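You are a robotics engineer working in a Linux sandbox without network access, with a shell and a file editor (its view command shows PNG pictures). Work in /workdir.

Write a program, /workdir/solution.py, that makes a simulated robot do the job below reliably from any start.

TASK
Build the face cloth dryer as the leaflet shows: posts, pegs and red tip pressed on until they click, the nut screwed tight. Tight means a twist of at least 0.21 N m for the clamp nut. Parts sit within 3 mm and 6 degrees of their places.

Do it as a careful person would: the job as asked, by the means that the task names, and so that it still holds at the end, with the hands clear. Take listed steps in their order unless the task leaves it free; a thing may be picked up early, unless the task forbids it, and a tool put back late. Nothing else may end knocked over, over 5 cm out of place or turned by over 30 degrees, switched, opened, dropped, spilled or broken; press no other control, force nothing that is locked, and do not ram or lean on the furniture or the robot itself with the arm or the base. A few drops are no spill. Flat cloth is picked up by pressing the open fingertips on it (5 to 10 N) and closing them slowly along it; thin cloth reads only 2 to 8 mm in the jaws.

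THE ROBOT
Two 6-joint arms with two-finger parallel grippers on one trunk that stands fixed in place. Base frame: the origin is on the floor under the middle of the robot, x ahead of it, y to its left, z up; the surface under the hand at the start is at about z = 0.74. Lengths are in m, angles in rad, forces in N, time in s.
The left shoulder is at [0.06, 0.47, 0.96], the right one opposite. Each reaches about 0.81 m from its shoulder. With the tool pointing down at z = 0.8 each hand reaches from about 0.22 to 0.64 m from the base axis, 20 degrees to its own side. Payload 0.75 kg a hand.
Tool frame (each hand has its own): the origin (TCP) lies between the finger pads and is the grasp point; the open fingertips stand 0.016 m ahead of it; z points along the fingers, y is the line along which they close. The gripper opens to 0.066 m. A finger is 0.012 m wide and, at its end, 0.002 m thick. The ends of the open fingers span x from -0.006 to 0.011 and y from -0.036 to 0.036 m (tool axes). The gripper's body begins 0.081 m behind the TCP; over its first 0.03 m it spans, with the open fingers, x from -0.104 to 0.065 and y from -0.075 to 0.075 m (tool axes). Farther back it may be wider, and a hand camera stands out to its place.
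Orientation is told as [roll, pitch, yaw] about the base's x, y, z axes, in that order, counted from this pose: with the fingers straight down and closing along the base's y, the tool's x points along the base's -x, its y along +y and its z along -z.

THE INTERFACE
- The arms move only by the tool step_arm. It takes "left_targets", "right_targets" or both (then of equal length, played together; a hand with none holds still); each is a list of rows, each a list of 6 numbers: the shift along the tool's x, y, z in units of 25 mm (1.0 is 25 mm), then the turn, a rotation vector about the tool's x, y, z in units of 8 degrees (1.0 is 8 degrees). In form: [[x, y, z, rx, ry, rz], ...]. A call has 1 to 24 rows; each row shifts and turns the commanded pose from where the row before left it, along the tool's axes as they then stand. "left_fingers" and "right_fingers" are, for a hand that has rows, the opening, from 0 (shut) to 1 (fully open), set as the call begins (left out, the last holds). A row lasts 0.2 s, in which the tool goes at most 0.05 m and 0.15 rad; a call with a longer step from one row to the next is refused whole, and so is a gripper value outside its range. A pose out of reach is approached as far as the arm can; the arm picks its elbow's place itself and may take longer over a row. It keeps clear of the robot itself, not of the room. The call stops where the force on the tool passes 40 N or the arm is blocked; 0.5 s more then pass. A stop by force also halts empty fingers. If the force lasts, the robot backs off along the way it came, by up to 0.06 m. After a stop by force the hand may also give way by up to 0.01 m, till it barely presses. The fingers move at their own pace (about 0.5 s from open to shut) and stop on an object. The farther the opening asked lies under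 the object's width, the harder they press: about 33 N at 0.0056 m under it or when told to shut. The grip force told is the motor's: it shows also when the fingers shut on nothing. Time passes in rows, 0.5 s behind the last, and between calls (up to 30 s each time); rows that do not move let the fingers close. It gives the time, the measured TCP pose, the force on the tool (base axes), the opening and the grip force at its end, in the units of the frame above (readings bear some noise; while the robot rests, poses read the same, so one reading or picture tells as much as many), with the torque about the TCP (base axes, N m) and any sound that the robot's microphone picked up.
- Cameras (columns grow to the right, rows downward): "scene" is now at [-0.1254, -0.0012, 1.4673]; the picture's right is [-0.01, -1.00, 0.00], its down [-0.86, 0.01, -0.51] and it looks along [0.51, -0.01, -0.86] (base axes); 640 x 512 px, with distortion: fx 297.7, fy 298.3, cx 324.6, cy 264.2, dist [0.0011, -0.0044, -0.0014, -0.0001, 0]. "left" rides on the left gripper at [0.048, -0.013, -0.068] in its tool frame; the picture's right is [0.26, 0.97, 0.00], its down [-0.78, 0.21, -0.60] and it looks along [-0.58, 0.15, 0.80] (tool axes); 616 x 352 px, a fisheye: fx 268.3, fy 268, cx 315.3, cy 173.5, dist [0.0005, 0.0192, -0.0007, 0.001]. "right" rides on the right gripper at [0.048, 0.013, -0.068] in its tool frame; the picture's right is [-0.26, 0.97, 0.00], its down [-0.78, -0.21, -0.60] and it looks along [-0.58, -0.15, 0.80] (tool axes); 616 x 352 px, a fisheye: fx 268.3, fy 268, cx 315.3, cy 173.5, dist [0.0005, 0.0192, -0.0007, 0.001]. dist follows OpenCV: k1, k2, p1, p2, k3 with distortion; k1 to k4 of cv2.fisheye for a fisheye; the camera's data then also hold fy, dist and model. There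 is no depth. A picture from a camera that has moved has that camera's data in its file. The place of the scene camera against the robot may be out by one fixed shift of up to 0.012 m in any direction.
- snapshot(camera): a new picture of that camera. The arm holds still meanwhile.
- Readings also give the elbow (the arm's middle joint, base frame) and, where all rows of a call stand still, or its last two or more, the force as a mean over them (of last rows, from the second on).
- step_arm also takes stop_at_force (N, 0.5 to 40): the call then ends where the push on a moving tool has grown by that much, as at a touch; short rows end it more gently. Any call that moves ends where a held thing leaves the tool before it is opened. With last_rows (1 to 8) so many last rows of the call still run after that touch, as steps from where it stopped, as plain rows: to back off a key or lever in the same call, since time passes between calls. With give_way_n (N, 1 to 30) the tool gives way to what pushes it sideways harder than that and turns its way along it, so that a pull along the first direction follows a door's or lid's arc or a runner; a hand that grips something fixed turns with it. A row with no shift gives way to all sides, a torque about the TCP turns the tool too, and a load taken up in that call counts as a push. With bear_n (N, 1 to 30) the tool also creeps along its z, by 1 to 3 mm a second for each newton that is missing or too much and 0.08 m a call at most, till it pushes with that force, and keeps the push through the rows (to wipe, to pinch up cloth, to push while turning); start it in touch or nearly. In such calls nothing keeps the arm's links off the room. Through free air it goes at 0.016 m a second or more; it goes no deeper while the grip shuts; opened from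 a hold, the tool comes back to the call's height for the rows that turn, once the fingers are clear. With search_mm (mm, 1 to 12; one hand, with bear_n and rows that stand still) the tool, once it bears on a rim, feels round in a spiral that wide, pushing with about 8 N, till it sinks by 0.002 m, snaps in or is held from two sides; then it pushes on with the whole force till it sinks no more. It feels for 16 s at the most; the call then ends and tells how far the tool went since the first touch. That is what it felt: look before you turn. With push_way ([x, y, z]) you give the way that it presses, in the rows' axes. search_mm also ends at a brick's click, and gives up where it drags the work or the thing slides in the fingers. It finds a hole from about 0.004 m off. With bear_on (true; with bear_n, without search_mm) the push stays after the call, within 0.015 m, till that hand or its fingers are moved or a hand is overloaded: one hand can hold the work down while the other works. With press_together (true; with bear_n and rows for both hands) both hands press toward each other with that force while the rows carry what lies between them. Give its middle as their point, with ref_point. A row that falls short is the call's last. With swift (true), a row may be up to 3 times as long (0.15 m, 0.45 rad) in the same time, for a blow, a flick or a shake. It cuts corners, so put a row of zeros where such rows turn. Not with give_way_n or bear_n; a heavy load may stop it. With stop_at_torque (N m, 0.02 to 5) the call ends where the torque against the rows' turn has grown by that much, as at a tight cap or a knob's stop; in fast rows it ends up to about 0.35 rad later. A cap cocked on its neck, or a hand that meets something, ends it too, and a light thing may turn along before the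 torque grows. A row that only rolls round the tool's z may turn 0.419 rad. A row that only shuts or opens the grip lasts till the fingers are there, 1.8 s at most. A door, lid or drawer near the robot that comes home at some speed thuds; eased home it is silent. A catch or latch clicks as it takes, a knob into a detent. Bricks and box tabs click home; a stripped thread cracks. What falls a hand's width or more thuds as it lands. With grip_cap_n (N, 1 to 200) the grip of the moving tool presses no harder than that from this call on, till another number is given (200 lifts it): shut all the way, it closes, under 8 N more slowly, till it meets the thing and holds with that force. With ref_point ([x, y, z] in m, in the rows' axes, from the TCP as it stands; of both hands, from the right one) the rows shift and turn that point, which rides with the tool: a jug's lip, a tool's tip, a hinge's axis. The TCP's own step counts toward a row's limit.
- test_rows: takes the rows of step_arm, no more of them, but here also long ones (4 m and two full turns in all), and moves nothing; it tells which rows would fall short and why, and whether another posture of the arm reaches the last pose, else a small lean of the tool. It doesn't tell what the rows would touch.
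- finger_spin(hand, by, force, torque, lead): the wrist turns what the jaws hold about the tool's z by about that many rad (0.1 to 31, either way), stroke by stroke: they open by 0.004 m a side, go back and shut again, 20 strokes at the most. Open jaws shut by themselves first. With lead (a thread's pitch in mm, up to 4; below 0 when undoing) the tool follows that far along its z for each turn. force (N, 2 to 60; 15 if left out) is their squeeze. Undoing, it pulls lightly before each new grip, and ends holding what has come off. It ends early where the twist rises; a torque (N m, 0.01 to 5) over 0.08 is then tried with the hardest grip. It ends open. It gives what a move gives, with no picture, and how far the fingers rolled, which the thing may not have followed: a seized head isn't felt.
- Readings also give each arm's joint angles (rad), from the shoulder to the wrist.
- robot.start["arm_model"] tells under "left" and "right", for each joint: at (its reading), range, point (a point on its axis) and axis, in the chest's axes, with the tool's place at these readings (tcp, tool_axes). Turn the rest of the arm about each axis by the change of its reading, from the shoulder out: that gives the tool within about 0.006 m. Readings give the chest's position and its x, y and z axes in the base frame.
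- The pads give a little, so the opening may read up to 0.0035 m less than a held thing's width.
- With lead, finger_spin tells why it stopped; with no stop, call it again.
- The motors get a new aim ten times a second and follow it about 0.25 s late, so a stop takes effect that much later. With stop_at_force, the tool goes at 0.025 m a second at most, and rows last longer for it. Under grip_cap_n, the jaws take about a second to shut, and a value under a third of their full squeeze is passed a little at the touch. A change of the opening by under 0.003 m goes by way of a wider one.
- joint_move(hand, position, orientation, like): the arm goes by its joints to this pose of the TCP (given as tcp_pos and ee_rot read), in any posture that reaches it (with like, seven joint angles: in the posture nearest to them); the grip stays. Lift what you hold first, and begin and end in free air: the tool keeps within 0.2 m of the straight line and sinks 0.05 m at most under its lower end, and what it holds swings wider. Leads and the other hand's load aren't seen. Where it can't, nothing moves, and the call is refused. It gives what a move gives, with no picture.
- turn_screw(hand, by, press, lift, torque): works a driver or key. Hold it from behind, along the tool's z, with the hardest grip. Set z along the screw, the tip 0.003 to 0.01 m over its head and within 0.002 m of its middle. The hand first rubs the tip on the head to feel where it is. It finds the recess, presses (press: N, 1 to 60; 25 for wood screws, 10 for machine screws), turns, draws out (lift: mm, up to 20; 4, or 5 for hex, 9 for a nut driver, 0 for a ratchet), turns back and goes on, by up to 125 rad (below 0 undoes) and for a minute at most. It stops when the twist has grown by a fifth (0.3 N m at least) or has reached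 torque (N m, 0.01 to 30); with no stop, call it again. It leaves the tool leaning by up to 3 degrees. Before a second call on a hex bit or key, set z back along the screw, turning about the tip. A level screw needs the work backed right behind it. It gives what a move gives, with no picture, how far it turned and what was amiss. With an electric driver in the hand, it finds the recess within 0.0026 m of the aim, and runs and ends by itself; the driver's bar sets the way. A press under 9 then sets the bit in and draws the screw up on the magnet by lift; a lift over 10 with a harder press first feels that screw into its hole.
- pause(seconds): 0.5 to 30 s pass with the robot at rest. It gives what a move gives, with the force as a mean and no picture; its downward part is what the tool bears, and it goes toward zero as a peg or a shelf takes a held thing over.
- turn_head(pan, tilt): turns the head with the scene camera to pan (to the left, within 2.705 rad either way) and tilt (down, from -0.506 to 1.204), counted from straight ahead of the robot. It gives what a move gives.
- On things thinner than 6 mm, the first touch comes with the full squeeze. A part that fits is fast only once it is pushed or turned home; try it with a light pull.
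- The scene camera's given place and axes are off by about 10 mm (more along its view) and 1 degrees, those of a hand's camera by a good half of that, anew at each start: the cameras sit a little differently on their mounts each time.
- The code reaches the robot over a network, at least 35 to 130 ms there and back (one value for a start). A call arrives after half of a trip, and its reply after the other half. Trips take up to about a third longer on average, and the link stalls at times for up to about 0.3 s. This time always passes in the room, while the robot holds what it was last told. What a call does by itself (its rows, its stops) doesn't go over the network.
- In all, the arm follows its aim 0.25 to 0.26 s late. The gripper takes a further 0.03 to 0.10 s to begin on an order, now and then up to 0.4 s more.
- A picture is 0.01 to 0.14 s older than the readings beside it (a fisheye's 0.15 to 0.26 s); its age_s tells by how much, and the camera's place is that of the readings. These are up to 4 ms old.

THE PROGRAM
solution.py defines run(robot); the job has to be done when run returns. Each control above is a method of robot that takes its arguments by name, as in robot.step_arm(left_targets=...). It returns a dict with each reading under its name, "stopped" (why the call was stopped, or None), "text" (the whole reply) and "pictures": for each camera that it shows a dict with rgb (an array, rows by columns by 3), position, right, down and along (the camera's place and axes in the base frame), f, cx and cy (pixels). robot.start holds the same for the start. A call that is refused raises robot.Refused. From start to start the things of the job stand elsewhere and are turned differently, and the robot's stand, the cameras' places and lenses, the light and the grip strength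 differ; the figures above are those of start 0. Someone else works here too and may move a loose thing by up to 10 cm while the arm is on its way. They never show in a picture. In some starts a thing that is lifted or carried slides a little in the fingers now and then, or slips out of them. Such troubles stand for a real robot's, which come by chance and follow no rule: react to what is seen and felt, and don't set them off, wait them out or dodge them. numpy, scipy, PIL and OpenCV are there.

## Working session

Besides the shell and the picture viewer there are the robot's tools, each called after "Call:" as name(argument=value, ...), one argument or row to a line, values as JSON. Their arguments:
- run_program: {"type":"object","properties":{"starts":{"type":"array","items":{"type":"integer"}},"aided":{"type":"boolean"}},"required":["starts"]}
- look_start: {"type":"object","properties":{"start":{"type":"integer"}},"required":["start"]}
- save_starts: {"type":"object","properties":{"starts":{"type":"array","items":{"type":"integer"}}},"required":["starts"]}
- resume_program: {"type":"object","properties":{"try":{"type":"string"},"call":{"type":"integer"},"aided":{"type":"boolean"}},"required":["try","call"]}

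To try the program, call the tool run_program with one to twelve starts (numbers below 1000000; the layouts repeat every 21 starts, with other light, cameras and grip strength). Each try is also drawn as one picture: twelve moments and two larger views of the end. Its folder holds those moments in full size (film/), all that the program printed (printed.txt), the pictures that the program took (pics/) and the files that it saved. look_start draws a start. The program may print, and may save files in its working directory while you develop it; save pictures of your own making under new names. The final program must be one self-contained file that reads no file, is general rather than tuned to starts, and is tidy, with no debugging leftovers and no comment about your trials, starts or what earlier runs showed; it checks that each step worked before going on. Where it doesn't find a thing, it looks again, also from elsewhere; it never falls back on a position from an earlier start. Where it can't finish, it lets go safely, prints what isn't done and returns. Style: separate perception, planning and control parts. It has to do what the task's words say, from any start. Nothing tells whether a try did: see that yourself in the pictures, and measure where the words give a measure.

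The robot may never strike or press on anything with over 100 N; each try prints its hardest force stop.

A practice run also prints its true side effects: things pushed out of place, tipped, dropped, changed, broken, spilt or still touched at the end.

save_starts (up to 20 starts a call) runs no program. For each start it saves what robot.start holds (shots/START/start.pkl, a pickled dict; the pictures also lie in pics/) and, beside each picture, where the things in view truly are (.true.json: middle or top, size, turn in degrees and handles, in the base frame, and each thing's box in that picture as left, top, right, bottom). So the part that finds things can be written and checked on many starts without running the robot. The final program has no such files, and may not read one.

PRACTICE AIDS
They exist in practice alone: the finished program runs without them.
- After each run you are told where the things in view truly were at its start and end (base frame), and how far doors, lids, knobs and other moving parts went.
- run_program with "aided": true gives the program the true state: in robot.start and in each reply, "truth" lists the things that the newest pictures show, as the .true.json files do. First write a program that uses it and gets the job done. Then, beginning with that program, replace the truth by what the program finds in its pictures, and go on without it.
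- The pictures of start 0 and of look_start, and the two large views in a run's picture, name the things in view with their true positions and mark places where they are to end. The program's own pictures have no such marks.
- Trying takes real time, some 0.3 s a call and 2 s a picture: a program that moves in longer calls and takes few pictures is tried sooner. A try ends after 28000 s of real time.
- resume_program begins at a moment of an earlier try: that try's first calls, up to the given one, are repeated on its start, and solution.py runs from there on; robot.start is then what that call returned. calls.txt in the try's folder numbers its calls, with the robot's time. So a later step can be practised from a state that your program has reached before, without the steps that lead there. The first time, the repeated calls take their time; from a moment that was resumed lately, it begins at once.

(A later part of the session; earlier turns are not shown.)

```bash
cd /workdir; cat src/h_planner.py
```

```text
# ======================================================================
# Planning: grasps, routes, places and viewpoints
# ======================================================================

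class Trouble(Exception):
    """A step did not go as planned."""


class World:
    """What is known of the table and of the things on it."""

    def __init__(self, hands):
        self.hands, self.parts = hands, make_parts()
        self.height = 0.74
        self.stand = Body("robot's stand", slab_shape(-300, 190, -700, 700, -300, 0), pose=shift(z=0.85))
        self.table = Body("table", slab_shape(0, 900, 0, 1800, -60, 0))
        self.wall = Body("wall", slab_shape(-700, 900, -200, -30, -100, 900))
        self.neighbour = Body("next table", slab_shape(0, 900, 1270, 1800, 0, 110))
        self.set_table(shift(0.25, -0.59, self.height))
        self.board, self.rack = Body("board", board_shape(), "wood"), Body("rack", rack_shape(), "wood")
        self.leaflet = Body("leaflet", leaflet_shape(), "white")
        self.foot = self.parts["foot"][0]
        self.surveyed = self.foot_placed = False

    def set_table(self, corner):
        """Place the table by its near right corner, with the wall on its right and the next table on its left."""
        self.table.pose = self.wall.pose = self.neighbour.pose = corner
        self.front_edge = corner[0, 3] + corner[0, 1] * (-0.1 - corner[1, 3])

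    def things(self, *without):
        """All that has a known place, but for the robot and the bare table."""
        every = [self.board, self.rack, self.leaflet] + [part for parts in self.parts.values() for part in parts]
        return [body for body in every if body.pose is not None and body not in without]

    def obstacles(self, *without):
        return [self.table, self.stand, self.wall, self.neighbour] + self.things(*without)

    def built(self):
        return [self.foot] + [part for parts in self.parts.values() for part in parts if part.parent]

    def open_steps(self):
        """The leaflet's steps that are not done: the part's name, and the free places for it."""
        steps = []
        for name, under, seats in STEPS:
            places = [(parent, seat) for parent in self.parts[under] for seat in seats if not any(
                part.parent is parent and np.allclose(part.seat[:3, 3], seat[:3, 3], atol=MM) for part in self.parts[name])]
            steps += [(name, places)] if places else []
        return steps

    def loose(self, *without):
        return [body for body in self.things(self.foot, *without) if isinstance(body, Part) and not body.parent]


class Choices:
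    """For each grip of a kind, the cheapest way to take it up or to set it down with one hand."""

    def __init__(self, hand, poses, costs, postures, gaps):
        """costs, postures and gaps have a row for each pose of the part and a column for each grip."""
        self.hand, self.which = hand, costs.argmin(0)
        column = np.arange(costs.shape[1])
        self.poses, self.costs = poses[self.which], costs[self.which, column]
        self.postures, self.gaps = postures[self.which, column], gaps[self.which, column]


class Planner:
    HOVER, LIFT, BACK = 55 * MM, 35 * MM, 35 * MM
    HANDOVER, REGRASP = 0.9, 1.2

    def __init__(self, world, rng):
        self.world, self.rng = world, rng

    def _choices(self, hand, poses, grips, widths, lift, back, rate):
        """Rate all reachable pairs of pose and grip, with the fingers well apart or, failing that, less."""
        tools = (poses[:, None] @ grips).reshape(-1, 4, 4)
        widths = np.tile(widths, len(poses))
        postures, strain = hand.postures(tools, raised(tools, lift), tools @ shift(z=-back))
        live = np.flatnonzero(np.isfinite(strain) & (apply_each(tools, EZ * -0.14)[:, 2] > self.world.height + 0.04))
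        live = live[hand.link_room(postures[live], self.world.obstacles(*self.world.loose()), 5 * MM) > 0]
        costs, gaps = np.full(len(tools), np.inf), np.zeros(len(tools))
        for gap, extra in ((Kind.GAP, 0.0), (2.3 * MM, 0.5)):
            cost = strain[live] + extra + rate(tools[live], widths[live], gap)
            better = cost < costs[live]
            costs[live[better]], gaps[live[better]] = cost[better], gap
            live = live[cost > strain[live] + 0.5]
        shape = (len(poses), len(grips))
        return Choices(hand, poses, costs.reshape(shape), postures.reshape(*shape, 6), gaps.reshape(shape))

    @staticmethod
    def _rate(checks):
        """Add up penalties for lack of room. Each check: tools, openings, obstacles, least and ample room."""
        cost = np.zeros(len(checks[0][0]))
        for tools, openings, obstacles, least, ample, weight in checks:
            live = np.flatnonzero(np.isfinite(cost))
            room = gripper_room(tools[live], openings[live], obstacles, ample)
            cost[live] += np.where(room > least, weight * ramp(room, ample, least) ** 2, np.inf)
        return cost

    def pickings(self, hand, part, pose=None):
        """The ways to pick the part up from where it lies, or from another pose."""
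        kind, pose = part.kind, part.pose if pose is None else pose
        loose = self.world.loose(part)
        firm = self.world.obstacles(part, *loose)

        def rate(tools, widths, gap):
            wide = widths + 2 * gap
            return self._rate([(tools, wide, firm, 0.6 * MM, 1.2 * MM, 0.2), (tools, widths, firm, 0.4 * MM, 0.5 * MM, 0),
                               (tools @ shift(z=-5 * MM), wide, firm, 0.6 * MM, 4 * MM, 1),
                               (tools, wide, loose, -3 * MM, 3 * MM, 3), (tools, widths, loose, -3 * MM, 1 * MM, 2)] +
                              [(trip, wide, firm + loose, -1 * MM, 4 * MM, 1) for trip in
                               (tools @ shift(z=-15 * MM), tools @ shift(z=-30 * MM), raised(tools, 15 * MM))] +
                              [(trip, wide, firm + loose, 4 * MM, 10 * MM, 0.5) for trip in
                               (tools @ shift(z=-self.HOVER), raised(tools, self.LIFT))])

        choices = self._choices(hand, pose @ kind.shape.copies, kind.grips, kind.widths, self.LIFT, self.HOVER, rate)
        under_another = kind.cloud.room(raised(pose, 6 * MM)[None], loose, 0.0)[0] < -1.5 * MM
        choices.costs += kind.weakness + 2.0 * under_another
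        return choices

    def placings(self, hand, part, goals, joining, held=False):
        """The ways to join the part, or to put it down, at any of the goals; for the grip in hand or for all."""
        kind, obstacles = part.kind, self.world.obstacles(part)
        if held:
            grips, widths, flaws = hand.grip[None], np.array([hand.width]), np.array([kind.flaw_of(hand.grip)])
        else:
            grips, widths, flaws = kind.grips, kind.widths, kind.flaws + 0.5 * kind.weakness
        flaws = flaws if joining else np.zeros(len(grips))
        lift = kind.clear + 22 * MM if joining else self.LIFT
        least, ample = (1.5 * MM, 6 * MM) if joining else (-1 * MM, 0)

        def rate(tools, widths, gap):
            wide = widths + 2 * gap
            return self._rate([(tools, wide, obstacles, least, ample, 0.6)] +
                              [(trip, wide, obstacles, 2 * MM, 6 * MM, 0.4) for trip in
                               (tools @ shift(z=-15 * MM), raised(tools, lift / 2))] +
                              [(trip, wide, obstacles, 4 * MM, 10 * MM, 0.4) for trip in
                               (tools @ shift(z=-self.BACK), raised(tools, lift))])

        poses = (np.array(goals)[:, None] @ kind.shape.copies).reshape(-1, 4, 4)
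        usable = np.where(np.isfinite(flaws)[:, None, None], grips, np.nan)
        choices = self._choices(hand, poses, usable, widths, lift, self.BACK, rate)
        choices.costs += flaws
        choices.which //= len(kind.shape.copies)
        return choices

    @staticmethod
    def partners(kind, grip, width):
        """For each grip of the kind, the cost of sharing the part with this one, and the best copy of it."""
        grips = (kind.shape.copies[:, None] @ kind.grips).reshape(-1, 4, 4)
        wide = np.tile(kind.widths + 2 * kind.GAP, len(kind.shape.copies))
        cost = np.where(grips[:, :3, 2] @ grip[:3, 2] < 0.5, 0.0, np.inf)
        for mine, theirs in ((0, 0), (0, 0.025), (0.025, 0)):
            live = np.flatnonzero(np.isfinite(cost))
            room = gripper_room(grips[live] @ shift(z=-theirs), wide[live],
                                gripper_bodies(grip @ shift(z=-mine), width + 2 * kind.GAP), 12 * MM)
            cost[live] = np.maximum(cost[live], np.where(room > 4 * MM, 0.6 * ramp(room, 12 * MM, 4 * MM), np.inf))
        cost = cost.reshape(-1, len(kind.grips))
        return cost.min(0), cost.argmin(0)

    def prospects(self, part, goals):
        """For each hand and grip, the cost of joining the part with at most 0, 1 and 2 handovers on the way."""
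        kind, hands = part.kind, self.world.hands
        levels = [{hand: self.placings(hand, part, goals, joining=True).costs for hand in hands}]
        for _ in range(0 if kind.stands else 2):
            level = {hand: costs.copy() for hand, costs in levels[-1].items()}
            for hand in hands:
                onward = levels[-1][hand.other] + kind.weakness
                for i in varied(kind.grips, onward, 14):
                    if i not in kind.partners:
                        kind.partners[i] = self.partners(kind, kind.grips[i], kind.widths[i])[0]
                    np.minimum(level[hand], self.HANDOVER + kind.partners[i] + onward[i], out=level[hand])
            levels.append(level)
        return levels

    def best_pick(self, parts, onward, poses=None):
        """Of all parts, hands and grips the cheapest, counting the way onward: cost, part, choices, grip."""
        options = [(np.inf, None, None, None)]
        for part, pose in zip(parts, poses or [None] * len(parts)):
            for hand in self.world.hands:
                if np.isfinite(onward[hand]).any():
                    choices = self.pickings(hand, part, pose)
                    total = choices.costs + onward[hand] + part.failures * self.rng.random(len(onward[hand])) * 0.5
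                    options.append((total.min() + 0.3 * part.failures, part, choices, total.argmin()))
        return min(options, key=lambda option: option[0])

    def spots(self, part, rate, count, keep_off=()):
        """Poses in which the part would rest in free places, best first by the rating of these places."""
        world, shape = self.world, part.shape
        places = grid([world.front_edge + shape.radius + 0.015, world.table.pose[1, 3] + 0.12, 0], [0.72, 0.45, 0], 0.015).reshape(-1, 3)
        on_board = apply(inv(world.board.pose), places)[:, :2]
        inset = np.minimum(on_board - world.board.shape.low[:2], world.board.shape.high[:2] - on_board).min(1)
        places[:, 2] = np.where(inset > 0, world.board.pose[2, 3], world.height)
        room = np.abs(inset) + 0.02
        for body in world.things(part, world.board) + list(keep_off):
            for height in (4 * MM, 12 * MM):
                room = np.minimum(room, body.shape.distance(apply(inv(body.pose), places + EZ * height)))
        spare = room - shape.radius
        score = np.where(spare > 0.012, rate(places) + ramp(spare, 0.045, 0.012), np.inf)
        lying = shape.rests[:1] if part.kind.stands else shape.rests[1:3]
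        turns = [rz(yaw) @ R for R in lying for yaw in np.arange(0, 2 * np.pi, 0.7 if shape.symmetry == 1 else 7)]
        spots = []
        while len(spots) < count and np.isfinite(score.min()):
            place = places[score.argmin()]
            score[np.linalg.norm(places - place, axis=1) < 0.04] = np.inf
            drops = [((np.vstack(shape.corners) - shape.middle) @ R[2]).min() for R in turns]
            spots.append([frame(R, place - EZ * drop) @ shift(*-shape.middle) for R, drop in zip(turns, drops)])
        return spots

    def meeting(self, giver, grip, count=8000):
        """Postures of both hands for a handover to this grip, or None."""
        world, taker, part = self.world, giver.other, giver.load
        poses = np.tile(np.eye(4), (count, 1, 1))
        poses[:, :3, :3] = Rotation.random(count, self.rng).as_matrix()
        poses[:, :3, 3] = self.rng.uniform([world.front_edge + 0.1, -0.25, world.height + 0.1],
                                           [world.front_edge + 0.28, 0.25, world.height + 0.45], (count, 3))
        poses = poses @ shift(*-part.shape.middle)
        mine, theirs = poses @ giver.grip, poses @ grip
        (given, cost), (taken, strain) = (hand.postures(tools, tools @ shift(z=-self.HOVER))
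                                          for hand, tools in ((giver, mine), (taker, theirs)))
        cost = cost + strain + 1.5 * poses[:, 2, 3] + 0.05 * np.abs(given - giver.joints).max(1)
        best = np.argsort(np.nan_to_num(cost, nan=np.inf))[:min(300, np.isfinite(cost).sum())]
        obstacles = world.obstacles(part)
        for hand, q in ((giver, given), (taker, taken)):
            best = best[hand.room(q[best], obstacles, 31 * MM) > 30 * MM]
        for i in best:
            if min(giver.link_room(given[i], taker.bodies(taken[i]), 0.02)[0],
                   taker.link_room(taken[i], giver.bodies(given[i]), 0.02)[0]) > 0.01:
                return given[i], taken[i]
        return None

    def views(self, hand, targets, distances, elevations, obstacles, margin):
        """Random free postures, one try for each target, from which the camera looks at it; and their strain."""
        count, mount = len(targets), hand.rig.mount
        bearing = np.arctan2(*(targets - hand.shoulder)[:, 1::-1].T)
        angles = self.rng.uniform([-1.3, -1.7, -np.pi], [1.3, 0.5, np.pi], (count, 3)) + bearing[:, None] * EX
        tools = np.tile(np.eye(4), (count, 1, 1))
        tools[:, :3, :3] = Rotation.from_euler("ZYZ", angles + [0, np.pi, 0]).as_matrix()
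        sight = tools[:, :3, :3] @ mount[:3, :3] @ unit([0, -0.2, 1])
        eyes = targets - sight * self.rng.uniform(*distances, (count, 1))
        tools[:, :3, 3] = eyes - tools[:, :3, :3] @ mount[:3, 3]
        steep = np.arcsin(-sight[:, 2]) / DEG
        postures, strain = hand.postures(tools[(steep > elevations[0]) & (steep < elevations[1])])
        postures, strain = postures[np.isfinite(strain)], strain[np.isfinite(strain)]
        free = hand.room(postures, obstacles, margin + MM) > margin
        return postures[free], strain[free]

    def best_view(self, hand, points, blockers, obstacles, elevations=(15, 60), unlike=()):
        """A posture from which the camera sees most of these points, across the sights from other eyes; or None."""
        middle = points.mean(0)
        near = 0.1 + np.ptp(points, axis=0).max() / 3
        postures, strain = self.views(hand, np.tile(middle, (1200, 1)), (near, near + 0.1), elevations, obstacles, 22 * MM)
        eyes = (hand.tools(postures) @ hand.rig.mount)[:, :3, 3]
        cost = 0.4 * strain + 0.12 * np.abs(postures - hand.joints).max(1) + 4 * np.linalg.norm(eyes - middle, axis=1)
        for eye in unlike:
            cost += 0.8 * (unit(eyes - middle) @ unit(eye - middle)) ** 2
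        best = np.argsort(cost)[:40]
        hidden = np.array([hidden_share(points, eyes[i], blockers) for i in best])
        return postures[best[np.argmin(cost[best] + 2 * hidden)]] if len(best) else None

    def survey_views(self, hands, lenses, cells, count, obstacles):
        """For each hand a round of varied postures; together they see each cell from several sides."""
        options = []
        for hand in hands:
            targets = cells[self.rng.integers(len(cells), size=1500)]
            postures, strain = self.views(hand, targets, (0.2, 0.33), (42, 80), obstacles, 30 * MM)
            for q, cost, camera in list(zip(postures, strain, hand.tools(postures) @ hand.rig.mount))[:250]:
                seen, lens = apply(inv(camera), cells), lenses[hand]
                sharp = np.minimum(1, (0.26 / np.linalg.norm(seen, axis=1)) ** 2.5)
                options.append((hand, q, cost, camera, lens.lookup(lens.clear, lens.pixels(seen)) * sharp))
        rounds, covering = {hand: [] for hand in hands}, np.zeros(len(cells))
        if not options:
            return rounds
        sights, turns = np.array([o[4] for o in options]), np.array([o[3][:3, :3] for o in options])
        appeal = np.exp(-0.4 * np.array([o[2] for o in options]))
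        for _ in range(count):
            best = np.argmax(appeal * (np.exp(-covering / 1.5) * (1 - np.exp(-sights / 1.5))).sum(1))
            hand, q = options[best][:2]
            rounds[hand].append(q)
            covering += sights[best]
            alike = ramp((turns * turns[best]).sum((1, 2)), 1.8, 3)
            appeal *= np.where([o[0] is hand for o in options], 0.9 - 0.45 * alike, 1)
        return {hand: shortest_round(hand.joints, postures) for hand, postures in rounds.items()}

    def foot_site(self):
        """Where the foot should stand: one hand must reach straight down onto the nut, and the other come near."""
        world = self.world
        left, right = world.board.middle[1], world.rack.middle[1]
        places = grid([world.front_edge + 0.06, right, 0], [0.65, left, 0], 4 * MM).reshape(-1, 3) + EZ * world.height
        places = np.vstack([places, world.foot.pose[:3, 3]])
        reach = np.sort([np.linalg.norm((places - hand.shoulder)[:, :2], axis=1) for hand in world.hands], 0)
        cost = 12 * np.maximum(reach[0] - 0.485, 0) + 150 * np.maximum(reach[0] - 0.51, 0) + 4 * reach[1]
        cost += 25 * np.maximum(world.front_edge + 0.09 - places[:, 0], 0)
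        for board in (world.board, world.rack):
            beside = np.abs(apply(inv(board.pose), places) - board.shape.middle) - (board.shape.high - board.shape.middle)
            cost += np.where(np.linalg.norm(np.maximum(beside[:, :2], 0), axis=1) > 0.093, 0, 50)
        cost[-1] -= 0.3
        return places[cost.argmin()]


def varied(grips, costs, count):
    """The indices of some cheap grips that differ from each other."""
    costs, chosen = costs.copy(), []
    while len(chosen) < count and np.isfinite(costs.min()):
        i = costs.argmin()
        chosen.append(i)
        apart = np.linalg.norm(grips[:, :3, 2] - grips[i, :3, 2], axis=1) + np.linalg.norm(grips[:, :3, 3] - grips[i, :3, 3], axis=1) / 0.04
        costs += 0.3 * ramp(apart, 0.9, 0.2)
        costs[i] = np.inf
    return chosen


def shortest_round(start, postures):
    """The postures in an order that keeps the way from the start short."""
    ordered, left = [start], list(postures)
    while left:
        ordered.append(left.pop(int(np.argmin([np.abs(q - ordered[-1]).max() for q in left]))))
    return ordered[1:]


def hidden_share(points, eye, blockers):
    hidden = np.zeros(len(points), bool)
    for body in blockers:
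        back = inv(body.pose)
        hidden |= body.shape.hides(apply(back, points), apply(back, eye))
    return hidden.mean()
```

```bash
cd /workdir; cat src/i_control.py
```

```text
# ======================================================================
# Control: moving the arms and the fingers
# ======================================================================

UPRIGHT = np.diag([-1.0, 1, -1])
CAMERA_PLACE = np.array([47.55, 12.6, -67.8]) * MM


def mirror(side):
    """The signs that turn the joint readings of an arm into its chain's angles."""
    return np.array([-1, 1, 1, -1, 1, -1]) if side == "left" else np.ones(6)


def tool_read(reading, side):
    turn = Rotation.from_euler("xyz", reading[side + "_ee_rot"]).as_matrix()
    return frame(turn @ UPRIGHT, reading[side + "_tcp_pos"])


def make_hands(start):
    hands = []
    for side, sign in (("left", -1), ("right", 1)):
        chain = Chain(np.add(start["chest position"], start["arm_model"][side]["point"][1]))
        mount = inv(tool_read(start, side)) @ camera_frame(start["pictures"][side])
        mount[:3, 3] = CAMERA_PLACE * [1, sign, 1]
        hands.append(Hand(side, Rig(mount, chain)))
    hands[0].other, hands[1].other = hands[1], hands[0]
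    return hands


class Servo:
    """Drives one arm. Its joints are springs, and trail their aims by an amount that depends on their last move."""

    ROW_SHIFT, ROW_TURN = 0.044, 0.135
    STIFFNESS = np.array([73, 250, 230, 57, 100, 13.5])
    STRAIGHT_WRIST = 0.13

    def __init__(self, link, hand):
        self.link, self.hand, self.chain = link, hand, hand.rig.chain
        self.forget_aim()

    def usual_trail(self, q):
        """Aim less reading, for joints that go down (first row) and up (second row)."""
        reach = np.linalg.norm((self.chain.links(q)[1][0] - self.chain.shoulder)[:2])
        return np.array([[-1, -58 * reach, -18, -3, -2, -1], [2, -3, 0, 3, 2, 2]]) * 1e-3

    def forget_aim(self):
        """After a stop, the robot has set an aim of its own."""
        self.trail = self.usual_trail(self.hand.joints)
        self.aim, self.aim_known = self.hand.joints + self.trail.mean(0), False

    def _jump(self, aim):
        """Set the aim by a move of the joints; False if that is refused."""
        T = self.chain.tool(aim)
        try:
            reply = self.link.call("joint_move", hand=self.hand.name, position=T[:3, 3].tolist(),
                                   orientation=Rotation.from_matrix(T[:3, :3] @ UPRIGHT).as_euler("xyz").tolist(),
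                                   like=np.insert(aim * mirror(self.hand.name), 2, 0).tolist())
        except self.link.robot.Refused:
            return False
        self.aim, self.aim_known = aim, True
        if reply["stopped"]:
            self.forget_aim()
        self.link.check_loads()
        return self.aim_known

    def _step(self, rows, opening=None, **options):
        """Tell why the rows were not all played, if so."""
        side = self.hand.name
        if opening is not None:
            options[side + "_fingers"] = float(np.clip(opening / WIDE_OPEN, 0, 1))
        reply = self.link.call("step_arm", **{side + "_targets": np.asarray(rows, float).tolist()}, **options)
        stopped = reply["stopped"] or ("out of reach" if "out of reach" in reply["text"] else None)
        if stopped:
            self.forget_aim()
        self.link.check_loads()
        return stopped

    def _play(self, aims, opening=None, **options):
        """Lead the aim through these postures in rows that are short enough; tell why it stopped, if it did."""
        poses = [self.chain.tool(self.aim)]
        for start, end in zip([self.aim] + list(aims), aims):
            for count in range(int(np.abs(end - start).max() / 0.2) + 1, 200):
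                way = self.chain.links(np.linspace(start, end, count + 1))[2]
                steps = np.array([offset(a, b) for a, b in zip(way[1:], way)])
                if (np.linalg.norm(steps.reshape(-1, 2, 3), axis=2) < [self.ROW_SHIFT, self.ROW_TURN]).all():
                    break
            poses += list(way[1:])
        steps = [inv(a) @ b for a, b in zip(poses, poses[1:])]
        rows = [np.r_[step[:3, 3] / 0.025, rotvec(step[:3, :3]) / (8 * DEG)] for step in steps]
        self.aim = aims[-1]
        for first in range(0, len(rows), 24):
            stopped = self._step(rows[first:first + 24], None if first else opening, **options)
            if stopped:
                return stopped
        return None

    def _glide(self, aim, opening):
        """Lead the aim straight to a posture; by the joints while the wrist is too straight for rows."""
        start, way = self.aim, aim - self.aim
        enter, leave = np.sort((np.array([-1, 1]) * self.STRAIGHT_WRIST - start[4]) / (way[4] or 1e-9)).clip(0, 1)
        if enter == leave:
            return self._play([aim] * 2, opening)
        stopped = self._play([start + enter * way], opening) if enter or opening is not None else None
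        for share in np.linspace(enter, leave, int((leave - enter) * np.abs(way).max() / 0.5) + 2)[1:]:
            if not stopped and not self._jump(start + share * way):
                stopped = self._play([start + share * way]) if self.aim_known else "a move of the joints failed"
        return stopped or (self._play([aim] * 2) if leave < 1 else None)

    def follow(self, path, opening=None):
        """Go along a path of postures through free air; tell why it stopped, if it did."""
        if not self.aim_known:
            self._jump(self.aim)
        for before, q in zip([self.hand.joints] + path, path):
            self.trail = self.usual_trail(q)
            stopped, opening = self._glide(q + np.where(q > before, self.trail[1], self.trail[0]), opening), None
            if stopped:
                return stopped
        return None

    def _postures(self, tools):
        postures = [self.hand.joints]
        for tool in tools:
            postures.append(self.hand.nearest(tool, postures[-1]))
        if not (np.isfinite(postures).all() and (postures[-1] > Chain.LOW).all() and (postures[-1] < Chain.HIGH).all()):
            raise Trouble(f"the {self.hand.name} arm cannot reach there")
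        return postures[1:]

    def line(self, goal, step=0.012, opening=None, learn=True):
        """Move the tool straight to a frame; tell why it stopped, if it did."""
        hand = self.hand
        twist = offset(goal, hand.tool)
        count = int(max(np.linalg.norm(twist[:3]) / step, np.linalg.norm(twist[3:]) / 0.1)) + 1
        postures = self._postures([nudge(hand.tool, twist * i / count) for i in range(1, count + 1)])
        way = postures[-1] - hand.joints
        rising, moving = (way > 0).astype(int), np.abs(way) > 0.8e-3
        held_back = np.clip(self.aim - hand.joints, *self.trail) + hand.joints - postures[-1]
        trail = np.where(moving, self.trail[rising, range(6)], held_back)
        stopped = self._play([q + trail for q in postures + postures[-1:]], opening)
        if learn and not stopped:
            self.trail[rising, range(6)] += moving * np.clip(0.7 * (postures[-1] - hand.joints), -0.02, 0.02)
        return stopped

    def settle(self, goal, tolerance, tries=3, point=FINGERTIP):
        """Correct until a point of the tool is where the goal puts it; tolerance along x, y and z of the base."""
        for _ in range(tries):
            miss = apply(goal, point) - apply(self.hand.tool, point)
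            if np.linalg.norm(miss / tolerance) < 1 and np.linalg.norm(offset(goal, self.hand.tool)[3:]) < 1 * DEG:
                break
            if self.line(goal):
                raise Trouble(f"the {self.hand.name} hand is blocked")

    def press(self, point, forces, tools=None):
        """Push through a point with one force after another, by aiming past these tool frames or the present one."""
        tools = [self.hand.tool] * len(forces) if tools is None else tools
        self.trail, aims = self.usual_trail(self.hand.joints), []
        for q, tool, force in zip(self._postures(tools), tools, forces):
            torques = self.chain.jacobian(q).T @ np.r_[force, np.cross(point - tool[:3, 3], force)]
            aims.append(q + self.trail.mean(0) + torques / self.STIFFNESS)
        return self._play(aims)

    def relax(self):
        """Take the strain out of an arm that is held by what it grips or touches."""
        self.press(np.zeros(3), np.zeros((2, 3)))

    def fingers(self, opening):
        self._step(np.zeros((1, 6)), opening)

    def spin(self, **arguments):
        """Turn what the fingers hold, stroke by stroke; give the robot's report."""
        reply = self.link.call("finger_spin", hand=self.hand.name, **arguments)
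        self.forget_aim()
        self._jump(self.aim)
        return reply["text"]


class Link:
    """Passes calls to the robot and keeps the hands' state in step with its readings.

    The tool's reading is steadier than those of the joints, but has a constant bias, which the
    camera's place that comes with a picture is free of.
    """

    def __init__(self, robot, hands):
        self.robot, self.hands, self.reading = robot, hands, robot.start
        self.clicks = 0
        self.biases = {hand: [] for hand in hands}
        for hand in hands:
            self._learn_bias(hand, robot.start["pictures"][hand.name])

    def _update(self, hand, tool):
        angles = np.delete(self.reading[hand.name + "_joint angles"], 2) * mirror(hand.name)
        exact = hand.rig.chain.nearest(tool, angles)
        hand.joints = exact if np.isfinite(exact).all() else angles
        hand.opening = self.reading[hand.name + "_opening"]
        if hand.load:
            hand.load.pose = hand.tool @ inv(hand.grip)

    def _learn_bias(self, hand, data):
        tool = camera_frame(data) @ inv(hand.rig.nominal_mount)
        self.biases[hand].append((tool_read(self.reading, hand.name) - tool)[:3, 3])
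        self._update(hand, tool)

    def call(self, control, **arguments):
        self.reading = reply = getattr(self.robot, control)(**arguments)
        self.clicks += any(sound in str(reply.get("heard")) for sound in ("snap", "click"))
        note("     ", control, extra(reply)) if extra(reply) else None
        for hand in self.hands:
            self._update(hand, shift(*-np.median(self.biases[hand], 0)) @ tool_read(reply, hand.name))
        return reply

    def check_loads(self):
        for hand in self.hands:
            if hand.load and hand.opening < hand.width - 6 * MM:
                part, hand.load = hand.load, None
                part.lose()
                raise Trouble(f"the {part.name} slipped out of the {hand.name} hand")

    def picture(self, hand):
        data = self.robot.snapshot(camera=hand.name)["pictures"][hand.name]
        self._learn_bias(hand, data)
        return Picture(data, hand.rig, hand.joints, hand.opening, hand.other.bodies())

    def scene_picture(self, pan, tilt):
        self.call("turn_head", pan=pan, tilt=tilt)
        data = self.robot.snapshot(camera="scene")["pictures"]["scene"]
        return Picture(data, Rig(camera_frame(data)))


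class Mover:
    """Takes the arms through free air, round the things and round each other."""

    def __init__(self, link, world, rng):
        self.world, self.rng = world, rng
        self.servos = {hand: Servo(link, hand) for hand in world.hands}

    def _plan(self, hand, goal, opening, obstacles, may_send_away):
        """A free path, and whether the fingers may take their opening at once."""
        present, path = hand.opening, None
        at_once = opening is not None and (opening < present or hand.room(hand.joints[None], obstacles, 0.04)[0] > 0.03)
        for last_try in (not may_send_away, True):
            hand.opening = max(opening, present) if at_once else present
            if last_try or hand.room(goal[None], hand.other.bodies())[0] > 15 * MM:
                path = find_path(hand, goal, obstacles + hand.other.bodies(), self.world.front_edge, self.rng)
            hand.opening = present
            if path:
                return path, at_once
            if last_try:
                raise Trouble(f"there is no free way for the {hand.name} arm")
            self.rest(hand.other)

    def travel(self, hand, goal, opening=None, also_avoid=(), may_send_away=True):
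        for _ in range(3):
            path, at_once = self._plan(hand, goal, opening, self.world.obstacles(hand.load) + list(also_avoid), may_send_away)
            stopped = self.servos[hand].follow(path, opening if at_once else None)
            if not stopped:
                if opening is not None and not at_once:
                    self.servos[hand].fingers(opening)
                return
        raise Trouble(f"the {hand.name} arm stopped on its way: {stopped}")

    def rest(self, hand):
        if np.abs(hand.joints - hand.rest).max() > 0.1:
            self.travel(hand, hand.rest, may_send_away=False)

    def make_room(self, hand, postures):
        """Send the other arm to rest if it is near any of these postures."""
        if hand.room(np.array(postures), hand.other.bodies()).min() < 25 * MM:
            self.rest(hand.other)
```

```bash
cd /workdir; cat src/k_task.py; cat /tmp/sr1.txt /tmp/sr2.txt
```

```text
# ======================================================================
# The job
# ======================================================================

def note(*words):
    print(*words)


class Builder:
    PATIENCE = 12

    def __init__(self, robot):
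        self.rng = np.random.default_rng(0)
        self.world = World(make_hands(robot.start))
        self.link = Link(robot, self.world.hands)
        self.planner = Planner(self.world, self.rng)
        self.mover = Mover(self.link, self.world, self.rng)
        self.scout = Scout(self.link, self.world, self.planner, self.mover, self.rng)
        self.servos = self.mover.servos

    # ---- taking, handing over and putting down

    def close_on(self, hand, part, grip, width, gap):
        """Bring the open fingers from where they hover onto a grip and shut them."""
        servo, goal = self.servos[hand], part.pose @ grip
        try:
            for back, step, tolerance in ((12, 12, [1.2, 1.2, 3]), (0, 5, [1.8, 1.8, 1.3])):
                if servo.line(goal @ shift(z=-back * MM), step * MM, width + 2 * gap if back else None):
                    raise Trouble(f"the fingers are blocked on their way to the {part.name}")
                servo.settle(goal @ shift(z=-back * MM), np.array(tolerance) * MM, 2)
            x, y, z = (inv(goal) @ hand.tool)[:3, 3]
            servo.fingers(0)
            note("  grip", part.name, hand.name, "miss", np.round([x / MM, y / MM, z / MM], 1), "width %.1f/%.1f" % (hand.opening / MM, width / MM))
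            if not -5 * MM < hand.opening - width < 3.5 * MM:
                raise Trouble(f"the fingers missed the {part.name}")
        except Trouble:
            part.failures += 1
            servo.fingers(max(width, hand.opening) + 2 * gap)
            servo.line(hand.tool @ shift(z=-self.planner.HOVER))
            raise
        hand.load, hand.grip, hand.width = part, grip @ shift(x, 0, z), width

    def let_go(self, hand, gap=Kind.GAP):
        servo, hand.load = self.servos[hand], None
        servo.fingers(hand.width + 2 * gap)
        servo.line(hand.tool @ shift(z=-self.planner.BACK - 5 * MM))

    def take(self, part, choices, i):
        """Close on a part that lies on the table; False if it was not where it had been seen."""
        hand, kind = choices.hand, part.kind
        part.pose = expected = choices.poses[i]
        hover = expected @ kind.grips[i] @ shift(z=-self.planner.HOVER)
        q, narrow = hand.nearest(hover, choices.postures[i]), kind.widths[i] + 2 * choices.gaps[i]
        roomy = gripper_room(hover[None], WIDE_OPEN, self.world.obstacles())[0] > 7 * MM
        self.mover.make_room(hand, [q, choices.postures[i]])
        self.mover.travel(hand, q, WIDE_OPEN if roomy else narrow)
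        share, = self.scout.measure([self.link.picture(hand)], {part: spread([3, 3, 1], [3, 3, 4])})
        note("  look", part.name, "%.2f" % share, np.round(offset(part.pose, expected) / ([MM] * 3 + [DEG] * 3), 1))
        if share < self.scout.PLAIN - 0.08 * part.doubts and part.colour:
            part.pose, part.doubts = expected, part.doubts + 1
            part.lose()
            raise Trouble(f"the {part.name} is not where it was seen")
        if part.shape.differs(part.pose, expected):
            return False
        self.close_on(hand, part, kind.grips[i], kind.widths[i], choices.gaps[i])
        return True

    def pick(self, part, choices, i):
        if not self.take(part, choices, i):
            return None
        hand = choices.hand
        self.servos[hand].line(raised(hand.tool, self.planner.LIFT + 3 * MM))
        return hand

    def put_down(self, hand, spots):
        """Put the held part on the first of these spots that the hand can reach."""
        part, servo = hand.load, self.servos[hand]
        for poses in spots:
            choice = self.planner.placings(hand, part, poses, joining=False, held=True)
            if np.isfinite(choice.costs[0]):
                break
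        else:
            raise Trouble(f"there is no place for the {part.name}")
        q = hand.nearest(raised(choice.poses[0], self.planner.LIFT) @ hand.grip, choice.postures[0])
        self.mover.make_room(hand, [q, choice.postures[0]])
        self.mover.travel(hand, q)
        servo.line(raised(choice.poses[0], 7 * MM) @ hand.grip)
        servo.line(raised(choice.poses[0], -2 * MM) @ hand.grip, step=3 * MM)
        rested = shift(*(part.middle - apply(choice.poses[0], part.shape.middle)) * [1, 1, 0]) @ choice.poses[0]
        self.let_go(hand, choice.gaps[0])
        part.pose = rested

    def hand_over(self, giver, costs, copies):
        """Pass the held part to the other hand, in the cheapest of its grips that both arms can meet for."""
        part, taker = giver.load, giver.other
        kind = part.kind
        for i in varied(kind.grips, costs, 8):
            grip = kind.shape.copies[copies[i]] @ kind.grips[i]
            meeting = self.planner.meeting(giver, grip)
            if meeting:
                break
        else:
            raise Trouble(f"the hands cannot meet to pass the {part.name}")
        self.mover.make_room(giver, [meeting[0]])
        self.mover.travel(giver, meeting[0])
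        hover = taker.nearest(part.pose @ grip @ shift(z=-self.planner.HOVER), meeting[1])
        self.mover.travel(taker, hover, 50 * MM, may_send_away=False)
        pictures = [self.link.picture(giver), self.link.picture(taker)]
        before = part.pose
        share, = self.scout.measure(pictures, {part: held_doubt(giver) + spread(2.5, 0.5)}, anchor=1)
        note("  meet", part.name, "%.2f" % share, np.round(offset(part.pose, before) / ([MM] * 3 + [DEG] * 3), 1))
        giver.grip = inv(part.pose) @ giver.tool
        if part.shape.differs(part.pose, before) and np.linalg.norm(offset(part.pose, before)[3:]) > 0.4:
            return giver
        self.close_on(taker, part, grip, kind.widths[i], kind.GAP)
        self.let_go(giver)
        return taker

    def ferry_spots(self, part, onward):
        """Free places, best first, from which a hand can take the part on to its seat; and what that costs."""
        hands = [hand for hand in self.world.hands if np.isfinite(onward[hand]).any()]
        receiver = min(hands, key=lambda hand: onward[hand].min())

        def rate(places):
            far = [np.linalg.norm((places - hand.shoulder)[:, :2], axis=1) for hand in (receiver, receiver.other)]
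            near_part = np.linalg.norm((part.middle - receiver.shoulder)[:2]) < 0.7
            return 3 * ramp(far[0], 0.48, 0.75) ** 2 + (0.2 if near_part else 2) * ramp(far[1], 0.5, 0.75) ** 2

        spots = self.planner.spots(part, rate, 6)
        costs = [self.planner.best_pick([part], onward, poses[:1])[0] for poses in spots]
        return [(costs[i], spots[i]) for i in np.argsort(costs) if np.isfinite(costs[i])]

    def fetch(self, parts, places):
        """Get one of these like parts into a hand, in a grip that is fit for joining it at one of the places."""
        planner, kind = self.planner, parts[0].kind
        goals = [parent.pose @ seat for parent, seat in places]
        levels = planner.prospects(parts[0], goals)
        hand, handovers = next((hand for hand in self.world.hands if hand.load), None), 0
        for _ in range(10):
            if not hand:
                known = [part for part in parts if part.pose is not None and not part.parent]
                if not known:
                    raise Trouble(f"no {parts[0].name} is to be found")
                cost, part, choices, i = planner.best_pick(known, levels[-1])
                note(" pick", parts[0].name, "%.2f" % cost, choices and choices.hand.name,
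                     [[round(float(level[h].min()), 2) for h in self.world.hands] for level in levels])
                if kind.stands and cost > planner.REGRASP + 0.5:
                    if self.ferry(known[0], levels[0], cost):
                        continue
                if not np.isfinite(cost):
                    raise Trouble(f"there is no way to take the {parts[0].name}")
                hand, handovers = self.pick(part, choices, i), 0
                continue
            direct = planner.placings(hand, hand.load, goals, joining=True, held=True).costs[0]
            if kind.stands:
                return hand
            costs, copies = planner.partners(kind, hand.grip, hand.width)
            costs = costs + planner.HANDOVER + kind.weakness + levels[1 if handovers % 3 == 0 else 0][hand.other]
            note("  direct %.2f handover %.2f" % (direct, costs.min()))
            if np.isfinite(direct) and direct <= costs.min() + 0.2:
                return hand
            hand, handovers = self.hand_over(hand, costs, copies), handovers + 1
        raise Trouble(f"the {parts[0].name} could not be brought into a good grip")

    def ferry(self, part, onward, direct_cost):
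        """Move a part to where it is easier to take, if that is worth it."""
        for cost, poses in self.ferry_spots(part, onward):
            ends = {hand: self.planner.placings(hand, part, poses, joining=False).costs for hand in self.world.hands}
            first, _, choices, i = self.planner.best_pick([part], ends)
            note("  ferry %.2f + %.2f" % (first, cost))
            if 0.5 * first + self.planner.REGRASP + cost < direct_cost:
                hand = self.pick(part, choices, i)
                if hand:
                    self.put_down(hand, [poses])
                return True
        return False

    def relocate(self, part, keep_off):
        """Move a loose part out of the way."""
        spots = self.planner.spots(part, lambda places: 3 * np.linalg.norm(places - part.middle, axis=1), 5, keep_off)
        for poses in spots:
            ends = {hand: self.planner.placings(hand, part, poses, joining=False).costs for hand in self.world.hands}
            cost, _, choices, i = self.planner.best_pick([part], ends)
            if np.isfinite(cost):
                hand = self.pick(part, choices, i)
                if hand:
                    self.put_down(hand, [poses] + spots)
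                return
        raise Trouble(f"the {part.name} cannot be moved out of the way")

    # ---- the foot

    def place_foot(self):
        """Slide the foot to where both hands can work on it, once the way is clear."""
        world, foot = self.world, self.world.foot
        site = self.planner.foot_site()
        note("site", site, "from", foot.pose[:3, 3])
        for _ in range(16):
            way = site - foot.pose[:3, 3] * [1, 1, 0] - EZ * site[2]
            if np.linalg.norm(way) < 8 * MM:
                return
            lane = [foot.moved(shift(*way * share) @ foot.pose) for share in np.linspace(0.1, 1, 10)]
            blocking = [part for part in world.loose() if part.kind.cloud.room(part.pose[None], lane, 9 * MM)[0] < 8 * MM]
            if blocking:
                part = min(blocking, key=lambda part: part.failures)
                self.relocate(part, lane + [Body("", slab_shape(-150, 150, -150, 150, 0, 30), pose=lane[-1].pose)])
            else:
                self.slide_foot(way)
        raise Trouble("the foot could not be brought to its place")

    def slide_foot(self, way):
        foot, best = self.world.foot, (np.inf,)
        for hand in self.world.hands:
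            choices = self.planner.pickings(hand, foot)
            ends = shift(*way) @ choices.poses @ foot.kind.grips
            costs = choices.costs + hand.strain(hand.nearest(ends, choices.postures)) + foot.kind.flaws
            costs += np.where(gripper_room(ends, WIDE_OPEN, self.world.obstacles(foot)) > 5 * MM, 0, np.inf)
            best = min(best, (costs.min(), choices, costs.argmin()), key=lambda option: option[0])
        if not np.isfinite(best[0]):
            raise Trouble("no hand can slide the foot")
        if not self.take(foot, *best[1:]):
            return
        hand = best[1].hand
        servo, goal, level = self.servos[hand], shift(*way) @ hand.tool, foot.pose
        try:
            servo.line(goal)
            servo.settle(goal, np.array([4, 4, 20]) * MM, 6)
            servo.relax()
        finally:
            self.let_go(hand, 8 * MM)
            foot.pose = shift(*(foot.pose[:2, 3] - level[:2, 3])) @ level
        share, = self.scout.measure([self.link.picture(hand)], {foot: spread([5, 5, 0.5], [0.2, 0.2, 12])})
        note("  foot %.2f" % share, foot.pose[:3, 3])

    # ---- joining

    def add(self, name, places):
        """Join one more part of this name at one of the places."""
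        hand = self.fetch(self.world.parts[name], places)
        (Screwing if name == "nut" else Joining)(self, hand, places).run()

    # ---- the whole job

    def next_step(self):
        """Do the next thing that the leaflet asks for; False if there is none."""
        world = self.world
        if not world.surveyed:
            self.scout.survey()
            world.surveyed = True
        elif not world.foot_placed:
            self.place_foot()
            world.foot_placed = True
        elif world.open_steps():
            self.add(*world.open_steps()[0])
        else:
            return False
        return True

    def build(self):
        troubles = 0
        while troubles < self.PATIENCE:
            try:
                if troubles:
                    self.scout.search_missing()
                if not self.next_step():
                    break
                troubles = 0
            except Trouble as trouble:
                print("trying again:", trouble)
                troubles += 1
        for hand in self.world.hands:
            self.mover.rest(hand)


def fmt(twist):
    return np.round(twist / ([MM] * 3 + [DEG] * 3), 1)


class Joining:
    """Puts the part that a hand holds on its seat, while the other hand watches."""

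    def __init__(self, builder, hand, places):
        self.builder, self.hand, self.part, self.servo = builder, hand, hand.load, builder.servos[hand]
        self.kind, self.world, self.link = self.part.kind, builder.world, builder.link
        self.choice = builder.planner.placings(hand, self.part, [parent.pose @ seat for parent, seat in places], joining=True, held=True)
        if not np.isfinite(self.choice.costs[0]):
            raise Trouble(f"the {self.part.name} cannot be joined in this grip")
        self.place = places[self.choice.which[0]]
        self.parent = self.place[0]
        self.seat = inv(self.parent.pose) @ self.choice.poses[0]
        self.watched, self.clicks = False, self.link.clicks

    @property
    def home(self):
        return self.parent.pose @ self.seat

    def tool_at(self, height):
        return self.home @ shift(z=height) @ self.hand.grip

    def astray(self):
        """The twist from the seat to the part, in the seat's axes."""
        return offset(inv(self.home) @ self.part.pose, np.eye(4))

    def look(self, doubt=None):
        """Measure the part and its counterpart against each other; tell whether both are confirmed."""
        hand, part, parent = self.hand, self.part, self.parent
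        pictures = [self.link.picture(eye) for eye in (hand, hand.other)[:1 + self.watched]]
        before = part.pose, parent.pose
        shares = self.builder.scout.measure(pictures, {part: held_doubt(hand) if doubt is None else doubt,
                                                       parent: spread([2.5, 2.5, 2], [0.8, 0.8, 3])})
        for body in self.world.built():
            if body not in (part, parent):
                body.pose = shift(*(parent.pose - before[1])[:3, 3]) @ body.pose
        if hand.load:
            hand.grip = inv(part.pose) @ hand.tool
        note("  joint", np.round(shares, 2), fmt(offset(part.pose, before[0])), fmt(offset(parent.pose, before[1])), "astray", fmt(self.astray()))
        return min(shares) > Scout.SURE

    def confirm(self):
        """Look, and once more with wider doubts if that does not do."""
        before = self.part.pose, self.parent.pose
        if not self.look():
            self.part.pose, self.parent.pose = before
            if not self.look(9 * held_doubt(self.hand)):
                self.parent.pose = before[1]
                raise Trouble(f"the {self.part.name} and the {self.parent.name} are not seen as expected")
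        if np.linalg.norm(self.astray()[3:]) > 25 * DEG:
            raise Trouble(f"the {self.part.name} has turned in the fingers")

    def sweep(self):
        """The postures that the arm takes at work, with the first at the joint's mouth and the last well over it."""
        return [self.hand.nearest(T, self.choice.postures[0]) for T in
                (self.tool_at(self.kind.entry), self.tool_at(0), self.tool_at(0) @ shift(z=-Planner.BACK),
                 self.tool_at(self.kind.clear + 20 * MM))]

    def approach(self):
        hand, mover, postures = self.hand, self.builder.mover, self.sweep()
        mover.make_room(hand, postures)
        mover.travel(hand, postures[-1])
        points = apply(self.home, grid([-0.006, -0.006, 0.004], [0.006, 0.006, self.kind.entry + 0.016], 0.012).reshape(-1, 3))
        self.watched = self.builder.scout.watch(hand.other, points, hand, postures)
        self.confirm()

    def hover(self, height, tolerance):
        """Come down to a height over the seat, centred to within the tolerance."""
        point = apply(inv(self.hand.grip), np.zeros(3))
        self.servo.line(self.tool_at(height + 2 * MM))
        self.servo.settle(self.tool_at(height), np.array([tolerance, tolerance, 2 * MM]), 5, point)

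    def stir(self, height, force, radius, turns=2):
        """Bear towards a height over the seat while the push leans round in circles."""
        angles = np.arange(turns * 8) * np.pi / 4
        swell = radius * np.minimum(1, np.arange(1, len(angles) + 1) / 6)[:, None]
        forces = np.vstack([np.c_[swell * np.c_[np.cos(angles), np.sin(angles)], np.full(len(angles), -force)], [[0, 0, -force]] * 2])
        return self.servo.press(self.part.pose[:3, 3], forces @ self.home[:3, :3].T, [self.tool_at(height)] * len(forces))

    def enter(self):
        """Lower the part past the mouth of the joint; tell whether it went in."""
        entry = self.kind.entry
        self.hover(entry + 3 * MM, 0.7 * MM)
        note("  before", fmt(self.astray()))
        self.servo.line(self.tool_at(entry - 6 * MM), step=2 * MM, learn=False)
        note("  lower ", fmt(self.astray()))
        for radius in (2, 3.5):
            if self.astray()[2] > entry - 3.5 * MM:
                self.stir(entry - 5 * MM, 2, radius)
                note("  stir  ", fmt(self.astray()))
        return self.astray()[2] < entry - 3.5 * MM

    def drive(self):
        """Push the part down to its seat, and on till it clicks if it is one that does."""
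        down = -self.home[:3, 2]
        self.servo.line(self.tool_at(0), step=4 * MM, learn=False)
        note("  drive ", fmt(self.astray()))
        for force in (5, 9, 13, 18, 24) if self.kind.clicks else (4, 8):
            self.servo.press(self.part.pose[:3, 3], [down * force] * 3, [self.tool_at(0)] * 3)
            note("  press ", force, fmt(self.astray()))
            if self.astray()[2] < 2 * MM and (self.link.clicks > self.clicks or not self.kind.clicks):
                break
        self.servo.relax()

    def insert(self):
        kind = self.kind
        try:
            if kind.clear > kind.entry:
                self.servo.line(self.tool_at(kind.clear + 8 * MM))
                self.confirm()
                self.hover(kind.clear + 3 * MM, 1 * MM)
            for _ in range(4):
                self.servo.line(self.tool_at(kind.entry + 8 * MM))
                self.confirm()
                if self.enter():
                    return
            raise Trouble(f"the {self.part.name} does not go in")
        except Trouble:
            if self.hand.load:
                self.servo.line(raised(self.hand.tool, kind.clear + 20 * MM - self.astray()[2]))
            raise

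    def run(self):
        part = self.part
        self.approach()
        self.insert()
        self.drive()
        self.builder.let_go(self.hand, self.choice.gaps[0])
        part.parent, part.seat = self.parent, self.seat
        seen = self.look(spread([2, 2, 4], [2, 2, 4]))
        note("  RESULT", part.name, seen, "clicks", self.link.clicks - self.clicks, fmt(self.astray()))
        if not seen:
            part.lose()
            raise Trouble(f"the {part.name} is not on its seat")
        if self.astray()[2] > 4 * MM:
            part.parent = None
            raise Trouble(f"the {part.name} is not down on its seat")


class Screwing(Joining):
    """Sets the nut on its thread and turns it tight."""

    PITCH, TORQUE = 1.25, 0.3

    def sweep(self):
        postures = super().sweep()
        return postures[:1] + [q + [0, 0, 0, 0, 0, roll] for q in postures[:2] for roll in np.arange(1, 8) * np.pi / 4] + postures[1:]

    def enter(self):
        super().enter()
        self.look()
        return np.linalg.norm(self.astray()[:2]) < 1.3 * MM and self.astray()[2] < self.kind.entry + 1 * MM

    def drive(self):
        hand, part, servo = self.hand, self.part, self.servo
        for _ in range(6):
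            height = self.astray()[2]
            servo.press(part.pose[:3, 3], [-4 * self.home[:3, 2]] * 3, [self.tool_at(height)] * 3)
            note("  press ", fmt(self.astray()))
            if self.astray()[2] > height - 1.5 * MM:
                break
        servo.relax()
        hand.load = None
        for by in (6.3, 12.6, 25, 25, 25, 25, 25, 25):
            height = self.astray()[2]
            report = servo.spin(by=by, lead=self.PITCH, torque=self.TORQUE)
            note("  SPIN", by, report[report.index("head pan"):].split("\n", 1)[1:], report.split("\n")[0])
            part.pose = self.home @ shift(z=max(0, height - by / 6.28 * self.PITCH * MM))
            self.look(spread([1, 1, 5], [1.5, 1.5, 1]))
            if self.astray()[2] > height - 0.5 * MM and height < 3 * MM:
                break
            upright = turn_onto(hand.tool[:3, 2], -self.home[:3, 2]) @ hand.tool[:3, :3]
            goal = frame(upright, apply(self.home, EZ * (self.astray()[2] + 21 * MM)))
            note("  recentre", fmt(offset(goal, hand.tool)))
            servo.settle(goal, np.array([1, 1, 1.5]) * MM, 4, EZ * FINGERTIP[2])
```

```bash
sleep 200; cat /tmp/sr1.txt /tmp/sr2.txt; free -m
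```

```text
1 14 31s 408MB corner-rack [-0.076 -0.419] 0.0 missing [] bad [] err [ 1. -2.  0.] low [('short post', 0.43)]
2 14 33s 590MB corner-rack [-0.075 -0.421] 0.2 missing [] bad [] err [-1.  0.  0.] low [('short post', 0.33), ('threaded post', 0.39), ('red tip', 0.53)]
3 14 31s 738MB corner-rack [-0.084 -0.419] -0.4 missing [] bad [('hanging peg', (0.355, -0.474, 0.755))] err [ 3. -3.  0.] low [('short post', 0.49), ('threaded post', 0.46)]
4 14 27s 801MB corner-rack [-0.077 -0.418] -0.3 missing [] bad [] err [-1. -3.  0.] low [('short post', 0.43), ('threaded post', 0.47)]
5 14 30s 802MB corner-rack [-0.076 -0.42 ] 0.0 missing ['nut'] bad [] err [-3.  1.  0.] low [('short post', 0.42), ('threaded post', 0.51)]
6 13 28s 857MB corner-rack [-0.075 -0.42 ] 0.3 missing ['arm', 'arm', 'arm', 'nut', 'peg', 'peg'] bad [('dryer arm', (0.333, -0.252, 0.766)), ('dryer arm', (0.325, -0.125, 0.745)), ('dryer arm', (0.593, -0.252, 0.766)), ('hanging peg', (0.412, -0.462, 0.75))] err [1. 4. 0.] low [('threaded post', 0.59), ('hub', 0.5), ('peg', 0.53)]
7 14 26s 438MB corner-rack [-0.076 -0.417] 0.0 missing ['peg', 'peg'] bad [] err [ 2. -2. -1.] low [('short post', 0.39), ('threaded post', 0.46)]
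8 14 29s 557MB corner-rack [-0.074 -0.417] 0.3 missing ['peg'] bad [('hanging peg', (0.477, -0.484, 0.755))] err [-2.  1.  0.] low [('short post', 0.46), ('threaded post', 0.46)]
9 14 30s 687MB corner-rack [-0.078 -0.422] -0.2 missing ['dish'] bad [('drip dish', (0.583, 0.141, 0.757))] err [-5. -1. -1.] low [('short post', 0.48), ('threaded post', 0.32), ('peg', 0.57), ('peg', 0.57), ('peg', 0.56)]
10 14 30s 687MB corner-rack [-0.074 -0.388] 0.0 missing ['nut'] bad [] err [0. 0. 0.] low [('short post', 0.48), ('threaded post', 0.53)]
11 14 31s 687MB corner-rack [-0.081 -0.417] -0.6 missing ['dish', 'peg'] bad [('drip dish', (0.624, 0.312, 0.757)), ('dryer arm', (0.534, -0.589, 0.745)), ('hanging peg', (0.62, -0.483, 0.755))] err [-6. -7.  0.] low [('short post', 0.33), ('threaded post', 0.43)]
12 14 30s 792MB corner-rack [-0.081 -0.417] -0.6 missing ['dish'] bad [('drip dish', (0.69, 0.293, 0.757)), ('hanging peg', (0.756, -0.537, 0.747))] err [-2. -8. -1.] low [('short post', 0.57), ('cover', 0.55)]
               total        used        free      shared  buff/cache   available
Mem:            3984         300        3360          13         545        3684
Swap:              0           0           0
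```

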